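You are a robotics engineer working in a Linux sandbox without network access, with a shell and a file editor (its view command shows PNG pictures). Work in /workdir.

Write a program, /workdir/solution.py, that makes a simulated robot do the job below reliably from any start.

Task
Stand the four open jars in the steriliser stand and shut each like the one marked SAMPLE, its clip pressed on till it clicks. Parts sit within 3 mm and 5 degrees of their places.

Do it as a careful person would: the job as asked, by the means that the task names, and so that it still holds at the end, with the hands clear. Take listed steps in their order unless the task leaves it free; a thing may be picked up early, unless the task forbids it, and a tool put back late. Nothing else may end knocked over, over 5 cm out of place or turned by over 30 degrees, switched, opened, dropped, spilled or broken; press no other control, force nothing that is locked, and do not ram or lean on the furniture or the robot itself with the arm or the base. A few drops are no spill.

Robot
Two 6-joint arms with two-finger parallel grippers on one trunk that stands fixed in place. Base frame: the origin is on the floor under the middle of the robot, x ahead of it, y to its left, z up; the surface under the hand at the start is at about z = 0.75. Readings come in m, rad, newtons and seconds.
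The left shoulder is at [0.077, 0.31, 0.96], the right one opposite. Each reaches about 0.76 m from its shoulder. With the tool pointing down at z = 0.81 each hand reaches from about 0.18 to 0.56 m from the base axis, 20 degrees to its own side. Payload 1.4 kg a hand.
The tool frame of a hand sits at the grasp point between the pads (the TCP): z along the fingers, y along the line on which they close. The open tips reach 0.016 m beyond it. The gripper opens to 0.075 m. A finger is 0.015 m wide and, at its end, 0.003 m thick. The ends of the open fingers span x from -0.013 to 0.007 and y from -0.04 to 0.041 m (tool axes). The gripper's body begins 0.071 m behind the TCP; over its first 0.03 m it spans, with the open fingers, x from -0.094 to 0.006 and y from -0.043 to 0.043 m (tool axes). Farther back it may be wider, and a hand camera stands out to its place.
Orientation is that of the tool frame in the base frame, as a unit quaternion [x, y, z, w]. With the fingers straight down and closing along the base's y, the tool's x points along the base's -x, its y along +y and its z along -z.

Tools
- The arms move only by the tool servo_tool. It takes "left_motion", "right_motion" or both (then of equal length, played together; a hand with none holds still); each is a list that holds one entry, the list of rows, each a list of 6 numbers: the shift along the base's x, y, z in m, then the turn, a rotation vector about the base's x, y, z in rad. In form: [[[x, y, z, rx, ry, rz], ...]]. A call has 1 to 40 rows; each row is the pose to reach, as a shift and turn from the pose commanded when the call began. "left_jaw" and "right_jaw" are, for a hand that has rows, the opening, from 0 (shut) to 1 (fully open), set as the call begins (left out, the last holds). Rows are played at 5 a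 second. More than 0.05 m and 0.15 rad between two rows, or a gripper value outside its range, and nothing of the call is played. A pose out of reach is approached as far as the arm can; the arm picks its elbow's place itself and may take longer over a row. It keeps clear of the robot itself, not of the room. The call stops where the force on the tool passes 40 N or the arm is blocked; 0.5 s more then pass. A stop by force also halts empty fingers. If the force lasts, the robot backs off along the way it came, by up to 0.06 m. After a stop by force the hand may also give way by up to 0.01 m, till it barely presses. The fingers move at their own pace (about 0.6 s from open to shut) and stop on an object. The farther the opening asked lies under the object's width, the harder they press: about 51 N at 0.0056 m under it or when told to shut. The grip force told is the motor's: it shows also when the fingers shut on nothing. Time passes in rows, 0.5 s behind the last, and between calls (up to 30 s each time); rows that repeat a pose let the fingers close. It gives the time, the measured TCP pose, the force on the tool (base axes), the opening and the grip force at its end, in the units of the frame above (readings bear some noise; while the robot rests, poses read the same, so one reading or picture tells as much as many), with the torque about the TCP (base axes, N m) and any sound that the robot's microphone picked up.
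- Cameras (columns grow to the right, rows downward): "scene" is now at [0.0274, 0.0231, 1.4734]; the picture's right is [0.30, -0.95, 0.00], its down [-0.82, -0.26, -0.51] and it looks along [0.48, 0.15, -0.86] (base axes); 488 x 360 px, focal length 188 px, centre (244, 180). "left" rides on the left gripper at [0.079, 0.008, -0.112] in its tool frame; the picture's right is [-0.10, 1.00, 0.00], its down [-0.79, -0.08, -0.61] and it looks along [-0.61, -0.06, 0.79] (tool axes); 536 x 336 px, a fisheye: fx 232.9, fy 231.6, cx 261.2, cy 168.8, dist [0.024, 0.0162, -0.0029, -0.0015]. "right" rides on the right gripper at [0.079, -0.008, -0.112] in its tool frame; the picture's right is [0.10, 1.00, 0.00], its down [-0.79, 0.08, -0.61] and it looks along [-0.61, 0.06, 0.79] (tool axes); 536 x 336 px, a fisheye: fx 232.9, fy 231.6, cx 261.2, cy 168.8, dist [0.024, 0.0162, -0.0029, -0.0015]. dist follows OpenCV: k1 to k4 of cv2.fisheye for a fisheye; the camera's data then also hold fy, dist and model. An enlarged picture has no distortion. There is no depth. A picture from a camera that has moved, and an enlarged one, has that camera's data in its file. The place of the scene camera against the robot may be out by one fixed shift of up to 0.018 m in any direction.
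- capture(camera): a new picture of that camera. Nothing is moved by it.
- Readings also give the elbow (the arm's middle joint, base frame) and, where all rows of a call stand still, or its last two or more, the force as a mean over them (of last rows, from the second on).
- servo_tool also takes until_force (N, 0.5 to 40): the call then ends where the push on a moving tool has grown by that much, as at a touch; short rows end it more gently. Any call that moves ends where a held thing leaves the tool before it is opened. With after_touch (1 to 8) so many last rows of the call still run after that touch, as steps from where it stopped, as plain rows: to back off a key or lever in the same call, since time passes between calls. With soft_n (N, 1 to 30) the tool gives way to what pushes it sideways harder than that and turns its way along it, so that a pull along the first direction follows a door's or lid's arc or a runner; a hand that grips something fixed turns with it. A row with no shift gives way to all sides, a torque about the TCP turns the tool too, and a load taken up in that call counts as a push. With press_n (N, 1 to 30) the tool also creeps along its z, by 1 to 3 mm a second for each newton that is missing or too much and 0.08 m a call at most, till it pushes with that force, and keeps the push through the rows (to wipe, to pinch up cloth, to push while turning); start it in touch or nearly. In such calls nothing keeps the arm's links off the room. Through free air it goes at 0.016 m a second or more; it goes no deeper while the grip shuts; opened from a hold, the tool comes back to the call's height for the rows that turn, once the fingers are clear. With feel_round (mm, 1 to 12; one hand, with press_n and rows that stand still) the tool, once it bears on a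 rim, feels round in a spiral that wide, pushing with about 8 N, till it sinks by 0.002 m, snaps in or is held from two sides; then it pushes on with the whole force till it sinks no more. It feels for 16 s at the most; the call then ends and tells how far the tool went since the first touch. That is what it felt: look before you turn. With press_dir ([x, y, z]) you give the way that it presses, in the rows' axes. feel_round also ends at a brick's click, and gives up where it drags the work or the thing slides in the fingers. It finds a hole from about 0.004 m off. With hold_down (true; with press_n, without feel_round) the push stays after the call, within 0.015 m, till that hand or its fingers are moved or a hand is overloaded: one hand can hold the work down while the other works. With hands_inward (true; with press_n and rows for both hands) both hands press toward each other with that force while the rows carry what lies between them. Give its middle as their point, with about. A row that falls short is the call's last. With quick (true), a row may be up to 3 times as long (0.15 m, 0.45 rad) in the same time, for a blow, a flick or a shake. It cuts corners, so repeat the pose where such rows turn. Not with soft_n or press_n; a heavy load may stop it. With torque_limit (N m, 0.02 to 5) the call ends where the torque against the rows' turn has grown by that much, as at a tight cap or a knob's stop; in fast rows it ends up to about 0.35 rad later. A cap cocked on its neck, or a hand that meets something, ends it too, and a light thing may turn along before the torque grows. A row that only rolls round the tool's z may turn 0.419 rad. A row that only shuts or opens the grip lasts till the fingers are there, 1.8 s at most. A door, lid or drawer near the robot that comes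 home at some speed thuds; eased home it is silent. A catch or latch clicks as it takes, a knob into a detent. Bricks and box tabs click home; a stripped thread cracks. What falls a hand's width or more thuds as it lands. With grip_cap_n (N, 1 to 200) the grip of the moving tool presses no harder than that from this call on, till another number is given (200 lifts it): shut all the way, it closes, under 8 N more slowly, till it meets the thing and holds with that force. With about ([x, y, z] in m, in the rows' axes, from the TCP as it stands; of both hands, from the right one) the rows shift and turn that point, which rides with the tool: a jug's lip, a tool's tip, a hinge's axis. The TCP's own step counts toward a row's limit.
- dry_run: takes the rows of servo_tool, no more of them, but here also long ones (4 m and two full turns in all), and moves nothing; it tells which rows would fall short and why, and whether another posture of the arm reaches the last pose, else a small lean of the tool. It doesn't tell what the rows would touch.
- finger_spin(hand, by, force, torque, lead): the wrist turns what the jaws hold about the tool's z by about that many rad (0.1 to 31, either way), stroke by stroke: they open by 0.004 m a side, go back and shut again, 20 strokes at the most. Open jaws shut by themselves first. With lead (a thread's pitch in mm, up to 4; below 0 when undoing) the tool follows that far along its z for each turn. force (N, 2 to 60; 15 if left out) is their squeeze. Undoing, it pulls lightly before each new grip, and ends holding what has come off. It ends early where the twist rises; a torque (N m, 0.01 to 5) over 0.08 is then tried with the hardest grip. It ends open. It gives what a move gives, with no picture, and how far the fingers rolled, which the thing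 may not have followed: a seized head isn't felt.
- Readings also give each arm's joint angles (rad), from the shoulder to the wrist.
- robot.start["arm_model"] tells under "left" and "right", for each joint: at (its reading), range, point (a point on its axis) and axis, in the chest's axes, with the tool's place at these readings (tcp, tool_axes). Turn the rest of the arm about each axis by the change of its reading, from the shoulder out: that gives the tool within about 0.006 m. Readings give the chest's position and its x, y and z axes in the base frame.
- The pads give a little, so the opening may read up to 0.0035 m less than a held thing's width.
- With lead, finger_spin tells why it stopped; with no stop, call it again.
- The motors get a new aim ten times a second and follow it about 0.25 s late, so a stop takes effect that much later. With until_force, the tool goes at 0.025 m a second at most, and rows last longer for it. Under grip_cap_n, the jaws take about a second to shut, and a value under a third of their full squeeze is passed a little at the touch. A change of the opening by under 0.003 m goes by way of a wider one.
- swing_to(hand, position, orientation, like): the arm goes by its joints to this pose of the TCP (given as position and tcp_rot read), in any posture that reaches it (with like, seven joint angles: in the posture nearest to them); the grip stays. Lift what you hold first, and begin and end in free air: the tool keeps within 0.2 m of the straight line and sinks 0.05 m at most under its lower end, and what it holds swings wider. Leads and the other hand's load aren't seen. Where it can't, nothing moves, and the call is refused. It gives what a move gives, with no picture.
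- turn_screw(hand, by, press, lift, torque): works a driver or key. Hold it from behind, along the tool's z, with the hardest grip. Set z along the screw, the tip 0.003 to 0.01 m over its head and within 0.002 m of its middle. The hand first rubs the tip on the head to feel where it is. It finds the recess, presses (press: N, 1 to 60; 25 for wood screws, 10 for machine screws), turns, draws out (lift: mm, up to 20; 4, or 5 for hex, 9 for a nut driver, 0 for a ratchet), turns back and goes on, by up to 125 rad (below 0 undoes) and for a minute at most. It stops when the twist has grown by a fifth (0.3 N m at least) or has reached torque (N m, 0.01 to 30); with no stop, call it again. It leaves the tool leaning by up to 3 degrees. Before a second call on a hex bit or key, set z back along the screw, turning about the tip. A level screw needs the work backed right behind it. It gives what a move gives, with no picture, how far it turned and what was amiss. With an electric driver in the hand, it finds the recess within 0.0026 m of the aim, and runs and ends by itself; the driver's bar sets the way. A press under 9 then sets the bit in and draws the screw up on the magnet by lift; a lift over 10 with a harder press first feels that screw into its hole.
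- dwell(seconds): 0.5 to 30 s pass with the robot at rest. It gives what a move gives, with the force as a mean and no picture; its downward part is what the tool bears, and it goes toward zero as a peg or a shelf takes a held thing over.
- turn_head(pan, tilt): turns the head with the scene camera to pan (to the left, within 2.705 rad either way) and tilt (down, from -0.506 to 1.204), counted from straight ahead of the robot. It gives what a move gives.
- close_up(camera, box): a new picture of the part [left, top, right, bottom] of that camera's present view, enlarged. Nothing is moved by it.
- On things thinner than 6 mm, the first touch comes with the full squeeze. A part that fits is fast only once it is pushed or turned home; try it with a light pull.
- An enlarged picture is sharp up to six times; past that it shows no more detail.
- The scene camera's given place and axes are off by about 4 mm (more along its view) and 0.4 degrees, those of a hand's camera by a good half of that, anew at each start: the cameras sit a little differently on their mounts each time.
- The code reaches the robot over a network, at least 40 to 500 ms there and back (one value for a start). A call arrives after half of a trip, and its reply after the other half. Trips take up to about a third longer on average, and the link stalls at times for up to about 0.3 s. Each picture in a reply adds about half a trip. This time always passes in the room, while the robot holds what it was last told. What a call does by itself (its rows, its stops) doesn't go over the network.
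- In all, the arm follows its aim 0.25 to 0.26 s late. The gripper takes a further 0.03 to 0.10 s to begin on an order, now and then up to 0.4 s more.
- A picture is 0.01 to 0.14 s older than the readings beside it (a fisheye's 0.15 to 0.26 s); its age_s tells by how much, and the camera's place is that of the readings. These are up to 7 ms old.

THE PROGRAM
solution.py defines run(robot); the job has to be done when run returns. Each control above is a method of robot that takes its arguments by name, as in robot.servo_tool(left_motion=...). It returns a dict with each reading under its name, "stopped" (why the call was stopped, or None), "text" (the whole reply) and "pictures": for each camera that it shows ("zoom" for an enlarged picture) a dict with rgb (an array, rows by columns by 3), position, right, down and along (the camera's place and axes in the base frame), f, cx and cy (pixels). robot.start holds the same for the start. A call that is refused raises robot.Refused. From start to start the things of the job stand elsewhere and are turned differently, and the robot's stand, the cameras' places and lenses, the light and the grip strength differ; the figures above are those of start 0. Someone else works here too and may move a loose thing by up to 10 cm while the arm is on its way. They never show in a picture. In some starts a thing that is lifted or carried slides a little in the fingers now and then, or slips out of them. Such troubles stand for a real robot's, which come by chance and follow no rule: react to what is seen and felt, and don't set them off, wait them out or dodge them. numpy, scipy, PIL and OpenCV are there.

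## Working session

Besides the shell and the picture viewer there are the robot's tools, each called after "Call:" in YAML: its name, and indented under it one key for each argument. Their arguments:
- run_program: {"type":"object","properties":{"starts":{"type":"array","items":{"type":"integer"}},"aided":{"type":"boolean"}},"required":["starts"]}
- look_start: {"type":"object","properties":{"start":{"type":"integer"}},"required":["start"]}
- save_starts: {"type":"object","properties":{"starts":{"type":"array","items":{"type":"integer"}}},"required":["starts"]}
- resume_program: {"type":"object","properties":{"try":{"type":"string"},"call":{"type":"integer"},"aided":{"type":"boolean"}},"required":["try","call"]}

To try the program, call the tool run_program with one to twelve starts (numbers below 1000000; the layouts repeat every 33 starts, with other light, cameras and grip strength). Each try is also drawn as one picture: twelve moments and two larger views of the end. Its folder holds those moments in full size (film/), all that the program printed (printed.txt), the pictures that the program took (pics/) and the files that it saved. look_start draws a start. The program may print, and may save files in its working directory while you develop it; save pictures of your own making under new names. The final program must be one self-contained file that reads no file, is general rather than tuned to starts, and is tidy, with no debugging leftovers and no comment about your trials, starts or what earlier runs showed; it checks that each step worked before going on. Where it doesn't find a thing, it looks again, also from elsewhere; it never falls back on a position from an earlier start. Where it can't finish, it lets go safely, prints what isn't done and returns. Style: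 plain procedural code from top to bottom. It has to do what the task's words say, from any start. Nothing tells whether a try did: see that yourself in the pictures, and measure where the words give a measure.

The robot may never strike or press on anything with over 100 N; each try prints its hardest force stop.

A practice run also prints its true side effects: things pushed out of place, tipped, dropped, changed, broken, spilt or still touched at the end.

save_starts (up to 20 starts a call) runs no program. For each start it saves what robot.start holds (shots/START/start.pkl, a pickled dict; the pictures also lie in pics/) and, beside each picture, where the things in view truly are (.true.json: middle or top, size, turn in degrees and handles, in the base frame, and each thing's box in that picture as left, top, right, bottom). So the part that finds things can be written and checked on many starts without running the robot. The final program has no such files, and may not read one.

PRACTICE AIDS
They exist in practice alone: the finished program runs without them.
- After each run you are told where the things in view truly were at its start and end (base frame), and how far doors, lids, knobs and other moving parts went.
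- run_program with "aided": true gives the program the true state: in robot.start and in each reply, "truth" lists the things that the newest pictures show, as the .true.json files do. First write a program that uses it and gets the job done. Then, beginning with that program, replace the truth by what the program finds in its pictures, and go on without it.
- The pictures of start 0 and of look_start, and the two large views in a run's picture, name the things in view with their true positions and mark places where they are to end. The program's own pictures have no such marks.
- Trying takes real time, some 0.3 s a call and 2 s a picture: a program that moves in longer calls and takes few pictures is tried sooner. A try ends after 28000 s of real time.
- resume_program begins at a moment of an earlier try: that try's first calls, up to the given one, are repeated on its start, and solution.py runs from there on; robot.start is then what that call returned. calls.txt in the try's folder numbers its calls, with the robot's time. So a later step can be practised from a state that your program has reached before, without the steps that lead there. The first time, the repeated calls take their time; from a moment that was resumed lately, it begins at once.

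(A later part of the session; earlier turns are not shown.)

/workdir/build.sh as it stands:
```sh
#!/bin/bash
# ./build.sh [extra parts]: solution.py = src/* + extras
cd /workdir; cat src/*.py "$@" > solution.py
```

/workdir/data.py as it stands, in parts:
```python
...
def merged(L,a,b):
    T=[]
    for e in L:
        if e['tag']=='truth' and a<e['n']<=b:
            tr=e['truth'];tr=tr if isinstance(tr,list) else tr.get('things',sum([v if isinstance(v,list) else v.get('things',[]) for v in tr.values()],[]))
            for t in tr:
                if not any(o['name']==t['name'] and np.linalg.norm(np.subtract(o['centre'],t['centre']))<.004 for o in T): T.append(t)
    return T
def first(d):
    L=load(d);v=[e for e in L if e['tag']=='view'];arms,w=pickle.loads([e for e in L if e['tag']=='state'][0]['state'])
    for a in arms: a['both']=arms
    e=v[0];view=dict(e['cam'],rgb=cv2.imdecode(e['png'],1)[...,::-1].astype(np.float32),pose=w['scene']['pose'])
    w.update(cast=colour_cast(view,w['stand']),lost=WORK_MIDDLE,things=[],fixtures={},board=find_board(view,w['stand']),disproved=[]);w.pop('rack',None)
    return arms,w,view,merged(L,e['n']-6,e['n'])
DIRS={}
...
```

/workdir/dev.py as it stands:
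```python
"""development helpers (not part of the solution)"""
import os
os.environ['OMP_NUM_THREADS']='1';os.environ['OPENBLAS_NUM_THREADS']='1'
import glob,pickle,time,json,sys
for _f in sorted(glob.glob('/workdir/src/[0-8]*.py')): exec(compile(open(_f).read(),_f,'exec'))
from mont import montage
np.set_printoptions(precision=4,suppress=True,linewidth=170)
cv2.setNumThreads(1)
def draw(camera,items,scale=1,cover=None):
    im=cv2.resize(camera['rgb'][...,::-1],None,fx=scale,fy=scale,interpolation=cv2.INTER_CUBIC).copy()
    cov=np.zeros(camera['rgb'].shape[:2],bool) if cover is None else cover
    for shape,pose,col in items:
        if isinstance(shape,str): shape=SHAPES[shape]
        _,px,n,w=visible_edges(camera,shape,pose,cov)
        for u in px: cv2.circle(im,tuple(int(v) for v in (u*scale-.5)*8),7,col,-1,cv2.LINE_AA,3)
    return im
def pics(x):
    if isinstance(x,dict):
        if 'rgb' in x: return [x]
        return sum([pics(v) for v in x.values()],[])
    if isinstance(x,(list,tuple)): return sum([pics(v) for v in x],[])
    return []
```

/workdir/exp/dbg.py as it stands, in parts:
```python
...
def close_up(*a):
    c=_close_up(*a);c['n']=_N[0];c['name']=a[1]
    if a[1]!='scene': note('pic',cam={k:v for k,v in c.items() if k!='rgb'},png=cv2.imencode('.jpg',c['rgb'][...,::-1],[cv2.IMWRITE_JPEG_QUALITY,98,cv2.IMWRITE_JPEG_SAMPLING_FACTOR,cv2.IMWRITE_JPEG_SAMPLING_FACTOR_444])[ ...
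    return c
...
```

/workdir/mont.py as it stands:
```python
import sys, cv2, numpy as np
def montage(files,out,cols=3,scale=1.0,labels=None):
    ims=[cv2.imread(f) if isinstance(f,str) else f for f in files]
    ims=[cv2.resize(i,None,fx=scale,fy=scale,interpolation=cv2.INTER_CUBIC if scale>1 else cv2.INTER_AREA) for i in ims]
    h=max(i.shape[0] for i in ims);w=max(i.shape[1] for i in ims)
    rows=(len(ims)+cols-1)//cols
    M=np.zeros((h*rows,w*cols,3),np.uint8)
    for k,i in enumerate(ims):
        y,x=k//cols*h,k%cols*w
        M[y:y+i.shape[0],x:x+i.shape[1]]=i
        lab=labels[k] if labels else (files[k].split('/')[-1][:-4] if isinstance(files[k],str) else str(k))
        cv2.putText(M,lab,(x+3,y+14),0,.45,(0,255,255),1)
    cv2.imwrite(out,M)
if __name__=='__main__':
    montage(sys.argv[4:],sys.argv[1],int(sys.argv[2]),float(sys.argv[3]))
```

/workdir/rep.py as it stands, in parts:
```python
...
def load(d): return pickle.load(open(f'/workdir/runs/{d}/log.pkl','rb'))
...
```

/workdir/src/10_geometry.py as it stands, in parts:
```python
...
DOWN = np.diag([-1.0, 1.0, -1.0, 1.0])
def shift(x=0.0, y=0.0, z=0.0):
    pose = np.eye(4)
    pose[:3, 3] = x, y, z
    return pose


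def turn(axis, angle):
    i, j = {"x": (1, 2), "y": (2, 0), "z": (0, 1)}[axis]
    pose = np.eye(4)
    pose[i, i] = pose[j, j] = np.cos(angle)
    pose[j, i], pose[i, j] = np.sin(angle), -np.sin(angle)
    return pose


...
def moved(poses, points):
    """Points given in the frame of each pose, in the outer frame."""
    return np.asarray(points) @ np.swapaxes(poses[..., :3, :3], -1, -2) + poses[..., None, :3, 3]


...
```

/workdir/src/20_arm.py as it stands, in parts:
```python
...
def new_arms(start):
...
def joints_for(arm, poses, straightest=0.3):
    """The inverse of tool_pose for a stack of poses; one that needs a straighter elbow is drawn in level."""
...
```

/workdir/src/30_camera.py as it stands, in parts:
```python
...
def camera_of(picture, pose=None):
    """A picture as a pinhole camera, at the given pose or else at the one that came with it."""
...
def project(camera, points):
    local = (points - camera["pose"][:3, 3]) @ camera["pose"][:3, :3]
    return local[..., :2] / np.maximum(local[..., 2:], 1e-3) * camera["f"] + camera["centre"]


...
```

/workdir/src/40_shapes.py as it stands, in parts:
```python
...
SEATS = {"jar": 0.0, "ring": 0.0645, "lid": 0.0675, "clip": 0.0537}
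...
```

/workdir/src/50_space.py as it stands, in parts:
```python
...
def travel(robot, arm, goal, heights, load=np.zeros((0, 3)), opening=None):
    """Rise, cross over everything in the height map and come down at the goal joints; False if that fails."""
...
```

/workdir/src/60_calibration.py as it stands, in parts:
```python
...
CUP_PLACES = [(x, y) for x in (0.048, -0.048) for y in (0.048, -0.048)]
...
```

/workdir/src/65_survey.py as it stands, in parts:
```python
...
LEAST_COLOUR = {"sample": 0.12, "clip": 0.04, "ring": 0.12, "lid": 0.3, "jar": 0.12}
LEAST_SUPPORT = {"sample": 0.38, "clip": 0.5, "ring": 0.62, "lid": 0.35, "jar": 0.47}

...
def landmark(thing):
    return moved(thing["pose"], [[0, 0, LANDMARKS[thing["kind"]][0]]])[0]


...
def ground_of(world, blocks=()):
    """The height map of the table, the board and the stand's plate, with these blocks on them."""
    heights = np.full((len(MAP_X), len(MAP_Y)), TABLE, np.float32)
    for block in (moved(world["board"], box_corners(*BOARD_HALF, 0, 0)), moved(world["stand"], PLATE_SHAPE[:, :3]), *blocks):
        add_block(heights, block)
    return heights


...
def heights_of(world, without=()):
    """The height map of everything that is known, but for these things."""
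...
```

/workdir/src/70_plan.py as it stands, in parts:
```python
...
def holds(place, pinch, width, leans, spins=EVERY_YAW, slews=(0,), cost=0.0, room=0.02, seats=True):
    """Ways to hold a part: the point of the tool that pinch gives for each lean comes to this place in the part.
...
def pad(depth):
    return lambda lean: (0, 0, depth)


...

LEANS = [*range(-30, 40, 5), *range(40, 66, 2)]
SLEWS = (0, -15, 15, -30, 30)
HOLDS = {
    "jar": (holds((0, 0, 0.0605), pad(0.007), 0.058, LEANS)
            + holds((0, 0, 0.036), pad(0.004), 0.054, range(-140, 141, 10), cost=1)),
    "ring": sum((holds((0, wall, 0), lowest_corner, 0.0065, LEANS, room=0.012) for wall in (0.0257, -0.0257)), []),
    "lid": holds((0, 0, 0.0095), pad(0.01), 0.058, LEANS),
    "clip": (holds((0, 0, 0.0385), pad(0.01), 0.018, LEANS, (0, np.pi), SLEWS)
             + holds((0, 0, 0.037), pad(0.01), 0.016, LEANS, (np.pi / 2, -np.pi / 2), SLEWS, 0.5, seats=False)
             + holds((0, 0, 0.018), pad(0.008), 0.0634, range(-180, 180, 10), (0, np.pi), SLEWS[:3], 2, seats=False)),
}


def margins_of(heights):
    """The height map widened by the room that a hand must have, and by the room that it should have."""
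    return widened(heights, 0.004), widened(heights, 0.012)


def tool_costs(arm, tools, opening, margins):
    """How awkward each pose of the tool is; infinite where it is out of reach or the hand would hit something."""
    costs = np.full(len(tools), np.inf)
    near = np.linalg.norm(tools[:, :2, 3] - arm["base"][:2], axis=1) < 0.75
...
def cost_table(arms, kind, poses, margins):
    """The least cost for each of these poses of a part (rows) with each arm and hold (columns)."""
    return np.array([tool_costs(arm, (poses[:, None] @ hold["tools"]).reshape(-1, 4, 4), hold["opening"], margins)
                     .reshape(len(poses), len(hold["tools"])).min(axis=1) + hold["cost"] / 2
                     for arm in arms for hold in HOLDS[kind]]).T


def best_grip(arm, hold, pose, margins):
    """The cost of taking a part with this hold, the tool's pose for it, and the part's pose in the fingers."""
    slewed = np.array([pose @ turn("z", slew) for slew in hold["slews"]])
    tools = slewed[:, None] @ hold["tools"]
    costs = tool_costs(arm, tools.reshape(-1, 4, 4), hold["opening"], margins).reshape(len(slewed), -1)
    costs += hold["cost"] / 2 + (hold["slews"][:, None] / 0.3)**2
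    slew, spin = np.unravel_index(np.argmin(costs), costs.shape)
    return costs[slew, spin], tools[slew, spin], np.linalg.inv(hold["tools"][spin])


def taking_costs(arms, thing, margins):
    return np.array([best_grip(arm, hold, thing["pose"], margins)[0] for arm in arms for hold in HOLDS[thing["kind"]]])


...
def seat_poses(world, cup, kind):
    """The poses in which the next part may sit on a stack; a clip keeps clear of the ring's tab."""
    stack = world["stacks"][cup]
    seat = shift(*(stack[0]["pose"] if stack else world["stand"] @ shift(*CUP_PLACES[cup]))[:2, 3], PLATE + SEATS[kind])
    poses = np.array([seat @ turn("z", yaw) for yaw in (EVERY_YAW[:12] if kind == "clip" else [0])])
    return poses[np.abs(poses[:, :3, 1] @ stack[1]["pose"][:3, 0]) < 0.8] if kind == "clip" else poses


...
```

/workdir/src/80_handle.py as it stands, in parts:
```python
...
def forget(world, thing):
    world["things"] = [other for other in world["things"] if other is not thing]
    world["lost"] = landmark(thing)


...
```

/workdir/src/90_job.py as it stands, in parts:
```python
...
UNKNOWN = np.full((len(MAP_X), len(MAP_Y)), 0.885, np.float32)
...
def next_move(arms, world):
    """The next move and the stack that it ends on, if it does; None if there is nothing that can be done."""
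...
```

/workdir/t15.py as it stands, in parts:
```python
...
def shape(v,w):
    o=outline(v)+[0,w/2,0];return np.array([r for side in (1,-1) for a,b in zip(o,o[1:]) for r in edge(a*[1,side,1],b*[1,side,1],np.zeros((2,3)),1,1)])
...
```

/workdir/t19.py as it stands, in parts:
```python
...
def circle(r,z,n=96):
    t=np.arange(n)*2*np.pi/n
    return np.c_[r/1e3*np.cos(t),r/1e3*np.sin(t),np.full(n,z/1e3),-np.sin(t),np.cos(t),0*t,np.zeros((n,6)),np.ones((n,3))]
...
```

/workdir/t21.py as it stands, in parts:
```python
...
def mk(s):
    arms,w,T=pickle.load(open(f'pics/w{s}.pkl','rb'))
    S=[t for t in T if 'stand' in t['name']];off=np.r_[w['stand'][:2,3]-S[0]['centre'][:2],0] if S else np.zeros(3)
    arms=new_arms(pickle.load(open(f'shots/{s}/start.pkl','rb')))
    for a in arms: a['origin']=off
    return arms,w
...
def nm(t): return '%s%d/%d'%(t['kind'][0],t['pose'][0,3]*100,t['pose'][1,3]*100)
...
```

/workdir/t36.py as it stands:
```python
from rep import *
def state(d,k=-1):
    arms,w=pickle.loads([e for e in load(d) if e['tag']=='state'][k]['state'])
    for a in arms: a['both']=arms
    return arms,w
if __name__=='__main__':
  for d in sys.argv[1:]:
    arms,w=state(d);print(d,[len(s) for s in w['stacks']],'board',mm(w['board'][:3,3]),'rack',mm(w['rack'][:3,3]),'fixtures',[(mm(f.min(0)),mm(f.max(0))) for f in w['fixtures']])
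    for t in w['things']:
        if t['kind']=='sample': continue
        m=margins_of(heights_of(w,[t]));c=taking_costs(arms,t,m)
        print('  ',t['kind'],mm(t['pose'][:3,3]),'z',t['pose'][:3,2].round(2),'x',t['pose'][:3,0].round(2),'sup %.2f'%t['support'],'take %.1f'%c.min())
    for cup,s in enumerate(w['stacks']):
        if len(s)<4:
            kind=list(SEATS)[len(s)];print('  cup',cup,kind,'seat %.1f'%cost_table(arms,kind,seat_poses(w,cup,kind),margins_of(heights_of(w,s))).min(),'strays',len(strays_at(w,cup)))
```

```bash
cd /workdir; cat > t40.py <<'E'
# why a layout fails
from t21 import *
for s in map(int,sys.argv[1:]):
    arms,w=mk(s);w0=copy.deepcopy(w)
    for n in range(40):
        m=next_move(arms,w)
        if m is None: break
        th=m['thing'];th['pose']=m['goal']
        if m['stack'] is not None: forget(w,th);m['stack'].append(th)
    pickle.dump((arms,w),open(f'pics/e{s}.pkl','wb'))
    for t in w['things']:
        if t['kind']=='sample': continue
        c=[taking_costs(arms,t,margins_of(h)).min() for h in (heights_of(w,[t]),heights_of(w0,w0['things']),ground_of(w))]
        print(s,nm(t),'z',t['pose'][:3,2].round(2),'y',t['pose'][:3,1].round(2),'take end/start/bare',np.round(c,1),'dist',[round(np.linalg.norm(landmark(t)[:2]-a['base'][:2]-a['origin'][:2]),3) for a in arms])
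    for cup,st in enumerate(w['stacks']):
        if len(st)<4:
            kind=list(SEATS)[len(st)];c=cost_table(arms,kind,seat_poses(w,cup,kind),margins_of(heights_of(w,st)));c[:,[not h['seats'] for a in arms for h in HOLDS[kind]]]=np.inf;print('  cup',cup,kind,'seat %.1f'%c.min())
E
python3 t40.py 1 11 12 > /tmp/p1.txt & python3 t40.py 14 23 26 32 > /tmp/p2.txt; wait; cat /tmp/p1.txt /tmp/p2.txt
```

```text
1 c71/-22 z [-0.01 -0.    1.  ] y [-0.8  0.6 -0. ] take end/start/bare [3.5 3.5 3.3] dist [np.float64(0.827), np.float64(0.644)]
1 l70/-2 z [-0.02 -0.01  1.  ] y [-0.    1.    0.01] take end/start/bare [inf inf inf] dist [np.float64(0.712), np.float64(0.688)]
  cup 2 lid seat 0.0
11 c69/0 z [ 0.03 -0.04  1.  ] y [-1.    0.07  0.03] take end/start/bare [6.7 6.7 6.7] dist [np.float64(0.707), np.float64(0.702)]
11 r59/54 z [-0.02 -0.02  1.  ] y [-0.69 -0.72 -0.03] take end/start/bare [0.8 0.8 0.8] dist [np.float64(0.589), np.float64(0.998)]
11 l47/-17 z [-0.01  0.01  1.  ] y [ 0.    1.   -0.01] take end/start/bare [0.6 0.  0. ] dist [np.float64(0.628), np.float64(0.43)]
11 j68/13 z [1.   0.09 0.03] y [-0.09  1.   -0.  ] take end/start/bare [inf inf 6.4] dist [np.float64(0.678), np.float64(0.793)]
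  cup 2 jar seat 0.1
12 c74/4 z [ 0.01 -0.01  1.  ] y [-0.64 -0.77  0.  ] take end/start/bare [inf inf inf] dist [np.float64(0.726), np.float64(0.761)]
12 l74/-15 z [-0.03 -0.01  1.  ] y [0.   1.   0.01] take end/start/bare [inf inf inf] dist [np.float64(0.816), np.float64(0.693)]
  cup 2 lid seat 0.1
14 c70/-3 z [ 0.02 -0.03  1.  ] y [-1.    0.1   0.02] take end/start/bare [4.6 4.6 4.6] dist [np.float64(0.719), np.float64(0.691)]
14 l69/2 z [-0.04 -0.03  1.  ] y [-0.    1.    0.03] take end/start/bare [inf inf inf] dist [np.float64(0.687), np.float64(0.708)]
  cup 2 lid seat 0.0
23 c55/-26 z [ 0.94  0.34 -0.1 ] y [-0.33  0.94  0.07] take end/start/bare [inf 3.3 3.3] dist [np.float64(0.755), np.float64(0.524)]
  cup 2 clip seat 0.0
26 c70/5 z [-0.02  0.02  1.  ] y [-0.15  0.99 -0.02] take end/start/bare [inf inf  4.] dist [np.float64(0.686), np.float64(0.73)]
  cup 2 clip seat 0.0
32 c55/-9 z [0.14 0.05 0.99] y [-0.99  0.08  0.13] take end/start/bare [1.2 1.2 1.2] dist [np.float64(0.638), np.float64(0.545)]
32 l20/-16 z [-0.4  -0.01  0.92] y [ 0.   -1.   -0.01] take end/start/bare [inf inf 0.2] dist [np.float64(0.484), np.float64(0.205)]
  cup 2 lid seat 0.0
```

```bash
cd /workdir; ls runs/024_start32/ runs/024_start32/film; python3 -c "
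from PIL import Image
im=Image.open('runs/024_start32/film.png');print(im.size)"
```

```text
runs/024_start32/:
calls.txt
film
film.png
log.pkl
pics
printed.txt
solution.py

runs/024_start32/film:
00_0s.png
01_0s.png
02_8s.png
03_8s.png
04_8s.png
05_16s.png
06_16s.png
07_18s.png
08_18s.png
09_18s.png
10_23s.png
11_23s.png
(1280, 1000)
```

View /workdir/runs/024_start32/film.png

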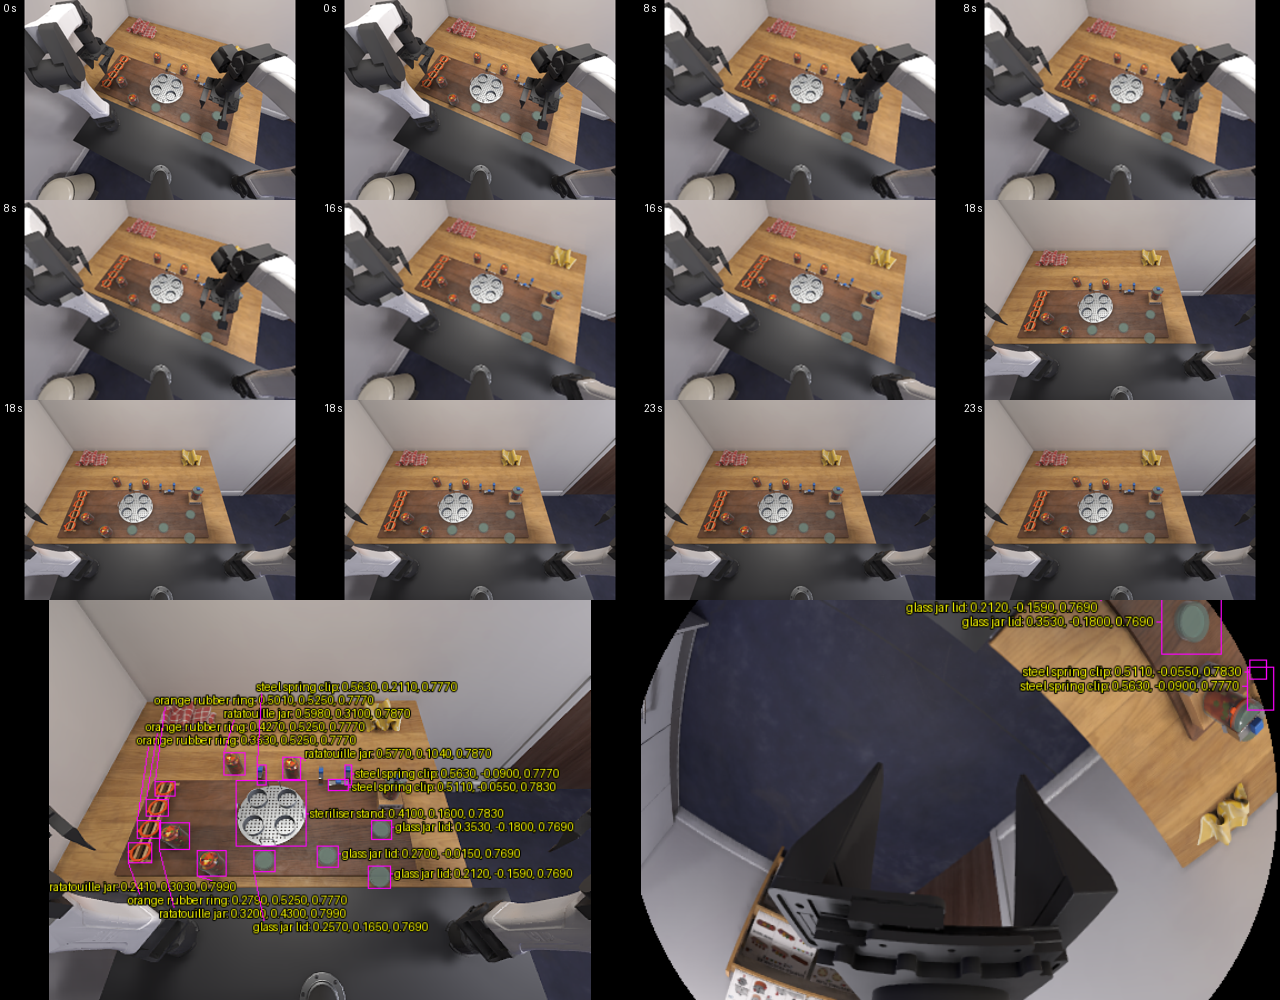

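```bash
cd /workdir; python3 - <<'E'
p='src/70_plan.py';s=open(p).read()
a=s.index('LEANS = ');b=s.index('def margins_of')
s=s[:a]+'''LEANS = [*range(-30, 40, 5), *range(40, 66, 2)]
FAR_LEANS = range(36, 66, 2)
SLEWS = (0, -15, 15, -30, 30)
ALONG, ACROSS = (0, np.pi), (np.pi / 2, -np.pi / 2)
# The last holds of a kind take a part by its near edge, for one that is otherwise out of reach.
HOLDS = {
    "jar": (holds((0, 0, 0.0605), pad(0.007), 0.058, LEANS)
            + holds((0, 0, 0.036), pad(0.004), 0.054, range(-140, 141, 10), cost=1)
            + holds((0, 0, 0.014), pad(0.008), 0.054, range(110, 146, 5), cost=3, seats=False)),
    "ring": sum((holds((0, wall, 0), lowest_corner, 0.0065, LEANS, room=0.012) for wall in (0.0257, -0.0257)), []),
    "lid": (holds((0, 0, 0.0095), pad(0.01), 0.058, LEANS)
            + holds((-0.006, 0, 0.01), pad(0.013), 0.058, FAR_LEANS, cost=2, seats=False)
            + holds((-0.011, 0, 0.01), pad(0.013), 0.057, FAR_LEANS, cost=4, seats=False)),
    "clip": (holds((0, 0, 0.0385), pad(0.01), 0.018, LEANS, ALONG, SLEWS)
             + holds((0, 0, 0.037), pad(0.01), 0.016, LEANS, ACROSS, SLEWS, 0.5, seats=False)
             + holds((0, 0, 0.018), pad(0.008), 0.0634, range(-180, 180, 10), ALONG, SLEWS[:3], 2, seats=False)
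             + holds((-0.006, 0, 0.0385), pad(0.013), 0.018, FAR_LEANS, ALONG, SLEWS, 3, seats=False)),
}


'''+s[b:]
s=s.replace('''    slewed = np.array([pose @ turn("z", slew) for slew in hold["slews"]])
''','''    pivot = shift(*(pose @ hold["tools"][0] @ hold["pinch"])[:3, 3])
    slewed = np.array([pivot @ turn("z", slew) @ np.linalg.inv(pivot) @ pose for slew in hold["slews"]])
''')
open(p,'w').write(s)
p='src/65_survey.py';s=open(p).read()
s=s.replace('"jar": 0.47}','"jar": 0.48}');open(p,'w').write(s)
E
cat > exp/slab.py <<'E'
def main(robot):
    arms=new_arms(robot.start);a=arms[1]
    robot.turn_head(pan=0,tilt=1.03);P=[robot.capture(camera='scene')['pictures']['scene']]
    for pose in (shift(.28,-.2,.97)@turn('z',2.0)@DOWN,shift(.25,-.42,.95)@turn('z',1.2)@DOWN):
        travel(robot,a,joints_for(a,pose[None])[0],UNKNOWN);P.append(robot.close_up(camera='right',box=[100,0,436,336])['pictures']['zoom']);P.append(robot.capture(camera='right')['pictures']['right'])
    pickle.dump(P,open('P.pkl','wb'))
    travel(robot,a,joints_for(a,(shift(.21,-.16,.97)@DOWN)[None])[0],UNKNOWN)
    print(robot.dry_run(right_motion=[[[0,0,-.02*k,0,0,0] for k in range(1,12)]])['text'][:500])
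E
./build.sh exp/dbg.py exp/slab.py; python3 t21.py 1 11 12 > /tmp/p1.txt & python3 t21.py 14 23 26 > /tmp/p2.txt; wait; cat /tmp/p1.txt /tmp/p2.txt
```

```text
1 19 j70/6:L54(5)>j37/-8 l70/-2:R48f2(13)>l36/24 c48/-13:L35(6) c71/-22:R46f0.5(10)>c37/0   19s
11 20 j68/13:L125f3(19)>j42/0 j42/0:R56(8) c38/-19:R0(5)>c45/-6 c58/0:R30f0.5(6)>c35/0 c69/0:R60f0.5(14)>c35/0   31s
12 15 c72/14:L54(8)>c41/-1 j73/30:L50(6)  FAIL c74/4,l74/-15 14s
14 14  FAIL c70/-3,l69/2 13s
23 18 j59/22:L110(12)>j26/34 c55/-26:R130f2(15)>c32/23 c32/23:L58(6)   33s
26 17 c70/5:L56f3(15)>c48/40   9s
```

Call:
run_program:
  starts: [32]

```text
start 32: the program ran to its end; ended at 30 s after 13 calls; force stops 0; side effects: none; picture: runs/025_start32/film.png
truly, at the start (base frame, m): steriliser stand middle [0.41, 0.16, 0.783], turned -90.0 degrees; ratatouille jar middle [0.241, 0.303, 0.799], turned -40.0 degrees; orange rubber ring middle [0.279, 0.525, 0.777], turned 90.0 degrees; glass jar lid middle [0.27, -0.015, 0.769], turned -90.0 degrees; ratatouille jar middle [0.32, 0.43, 0.799], turned -25.0 degrees; orange rubber ring middle [0.353, 0.525, 0.777], turned 105.0 degrees; glass jar lid middle [0.212, -0.159, 0.769], turned 64.0 degrees; ratatouille jar middle [0.577, 0.104, 0.787], turned -145.0 degrees; orange rubber ring middle [0.427, 0.525, 0.777], turned 120.0 degrees; glass jar lid middle [0.257, 0.165, 0.769], turned 1.0 degrees; ratatouille jar middle [0.598, 0.31, 0.787], turned -126.0 degrees; orange rubber ring middle [0.501, 0.525, 0.777], turned 135.0 degrees; glass jar lid middle [0.353, -0.18, 0.769], turned 140.0 degrees; steel spring clip middle [0.563, 0.211, 0.777], turned -179.0 degrees; steel spring clip middle [0.511, -0.055, 0.783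], turned -89.0 degrees; steel spring clip middle [0.563, -0.09, 0.777], turned -4.0 degrees
truly, at the end (base frame, m): steriliser stand middle [0.41, 0.16, 0.783], turned -90.0 degrees; ratatouille jar middle [0.241, 0.303, 0.799], turned -40.0 degrees; orange rubber ring middle [0.279, 0.525, 0.777], turned 90.0 degrees; glass jar lid middle [0.27, -0.015, 0.769], turned -90.0 degrees; ratatouille jar middle [0.32, 0.43, 0.799], turned -25.0 degrees; orange rubber ring middle [0.353, 0.525, 0.777], turned 105.0 degrees; glass jar lid middle [0.212, -0.159, 0.769], turned 64.0 degrees; ratatouille jar middle [0.577, 0.104, 0.787], turned -145.0 degrees; orange rubber ring middle [0.427, 0.525, 0.777], turned 120.0 degrees; glass jar lid middle [0.257, 0.165, 0.769], turned 1.0 degrees; ratatouille jar middle [0.598, 0.31, 0.787], turned -126.0 degrees; orange rubber ring middle [0.501, 0.525, 0.777], turned 135.0 degrees; glass jar lid middle [0.353, -0.18, 0.769], turned 140.0 degrees; steel spring clip middle [0.563, 0.211, 0.777], turned -179.0 degrees; steel spring clip middle [0.511, -0.055, 0.783], turned -89.0 degrees; steel spring clip middle [0.563, -0.09, 0.777], turned -4.0 degrees
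right hand would fall short: row 11 (row 11: the arm would meet the robot's body; short by 0.011 m and 0.0 rad; no clear posture reaches the last pose from here; it does with the tool turned by [-0.192, 0.175, 0.0] rad about the base axes)
```

```bash
cd /workdir; python3 - <<'E'
from dev import *
P=pickle.load(open('runs/025_start32/P.pkl','rb'))
ims=[]
for p in (P[0],P[1],P[3]):
    c=camera_of(p);im=c['rgb'][...,::-1].copy()
    for z,x,col in ((.85,.166,(0,255,0)),(.92,.152,(0,0,255))):
        for u in project(c,np.c_[np.full(80,x),np.linspace(-.4,.4,80),np.full(80,z)]): cv2.circle(im,tuple(int(v) for v in np.clip(u,-9999,9999)),1,col,-1)
    ims.append(cv2.resize(im,None,fx=360/im.shape[0],fy=360/im.shape[0]))
cv2.imwrite('pics/m.png',np.hstack(ims))
E
```

```text
(no output)
```

View /workdir/pics/m.png

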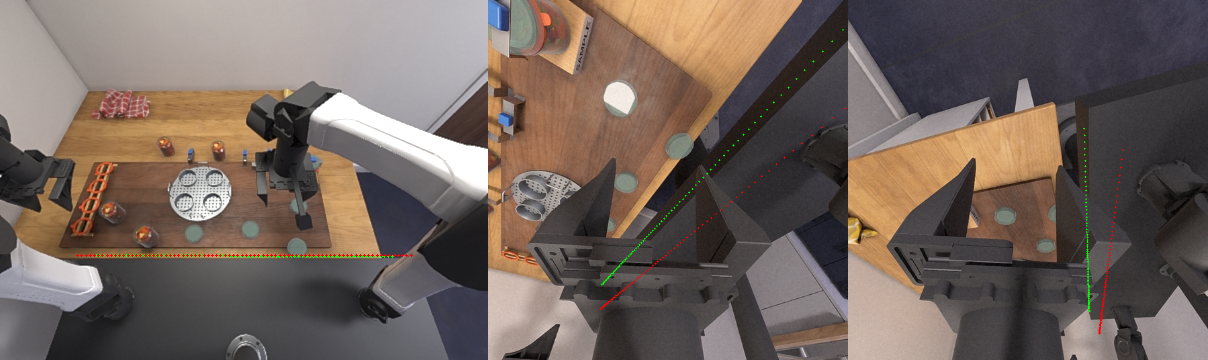

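```bash
cd /workdir; cat > t41.py <<'E'
# true jar offsets in their cups after each move: t41.py PREFIX
from data import *
def offs(T):
    S=[t for t in T if 'stand' in t['name']]
    if not S: return None
    S=S[0];c=moved(shift(*S['centre'])@turn('z',np.radians(S['yaw'])),np.c_[CUP_PLACES,np.zeros(4)])[:,:2];o={}
    for t in T:
        d=np.array(t['centre'][:2])-c;k=np.linalg.norm(d,axis=1).argmin()
        if 'ratat' in t['name'] and np.linalg.norm(d[k])<.012: o[k]=d[k]*1e3
    return o
if __name__=='__main__':
  for d in sorted(glob.glob('runs/%s*'%sys.argv[1])):
    d=os.path.basename(d);L=load(d);V=[e['n'] for e in L if e['tag']=='view'];M=[e for e in L if e['tag']=='move'];H={k:[] for k in range(4)}
    for n in V:
        m=[e for e in M if e['n']<n];o=offs(merged(L,n-6,n)) or {}
        for k,v in o.items():
            if not H[k] or np.abs(H[k][-1][1]-v).max()>.5: H[k].append((m[-1]['kind'][0] if m else '-',v))
    print(d[4:],' | '.join(' '.join('%s(%.0f,%.0f)'%(a,*v) for a,v in H[k]) for k in H))
E
python3 t41.py 021; python3 -c "
from data import *
print(first(DIRS[2])[3][1])"
```

```text
start33 j(-1,1) l(0,1) c(2,0) c(1,0) c(1,-1) c(2,-1) | j(1,0) c(6,10) c(3,9) c(2,9) c(8,-2) c(9,-3) c(9,-2) c(9,-3) | j(1,-0) c(2,-0) c(1,-0) c(2,-0) | j(1,1) l(2,-0) c(2,1) c(2,-0) c(1,-0) c(2,-0)
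start35 j(1,0) | j(1,0) c(1,1) | j(0,-0) c(0,2) | j(1,-0) c(1,2)
start37 j(1,1) r(0,-1) l(2,0) l(1,0) c(0,-1) | j(1,1) l(2,1) l(1,1) c(-1,0) | j(2,0) l(1,0) c(0,0) | j(1,2) r(1,1) l(1,2) l(-0,2)
start38 j(0,0) c(-1,0) | j(1,0) l(2,0) c(1,0) | j(0,1) l(1,0) c(0,1) | j(2,0) l(2,1) c(1,1) c(0,2)
start39 j(1,1) | j(1,0) | j(0,0) | 
start40 j(-1,1) l(0,1) c(1,0) c(0,0) | j(1,1) l(1,0) c(2,0) c(1,1) | j(1,-0) c(-1,-0) | j(1,-0) c(2,-0) c(1,1)
start41 j(1,1) r(0,0) l(1,0) c(2,0) | j(1,0) | j(0,-0) l(1,-0) c(1,1) | j(2,-0) c(1,-0)
start43 j(2,-1) l(1,-1) c(1,0) c(2,-1) c(2,0) | j(-1,1) l(0,2) c(1,1) | j(1,1) l(2,1) c(1,1) | j(-0,2) r(-0,1) l(1,2) c(1,1) c(0,1) c(1,1) c(0,1)
start46 j(0,-0) l(1,-1) c(-1,-0) c(0,-1) | j(-0,1) l(-0,-0) c(1,1) c(1,2) c(1,1) | j(1,0) l(1,-1) c(1,0) c(2,0) c(1,-1) | j(1,1) l(1,0) c(1,1) c(2,1) c(2,0)
start49 j(-0,1) j(1,1) r(-0,-0) l(1,-0) c(1,1) | j(1,0) l(2,0) c(1,0) | j(0,-0) j(1,-0) r(0,-1) l(1,-0) c(2,1) | j(1,0) r(2,0) l(1,0) c(2,0)
start52 j(1,1) l(1,-1) c(1,0) | j(2,-1) c(1,-1) | j(1,0) c(1,1) | j(2,0)
start53 j(2,-0) j(1,-0) | j(2,-1) j(1,-1) l(1,0) c(2,0) c(-0,-1) | j(2,-0) j(1,-0) | j(0,-1) c(1,0)
{'name': 'ratatouille jar', 'centre': [0.677, 0.34, 0.778], 'size': [0.058, 0.058, 0.074], 'yaw': 90.0, 'tilt': 88, 'foot_top_z': [0.736, 0.82]}
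```

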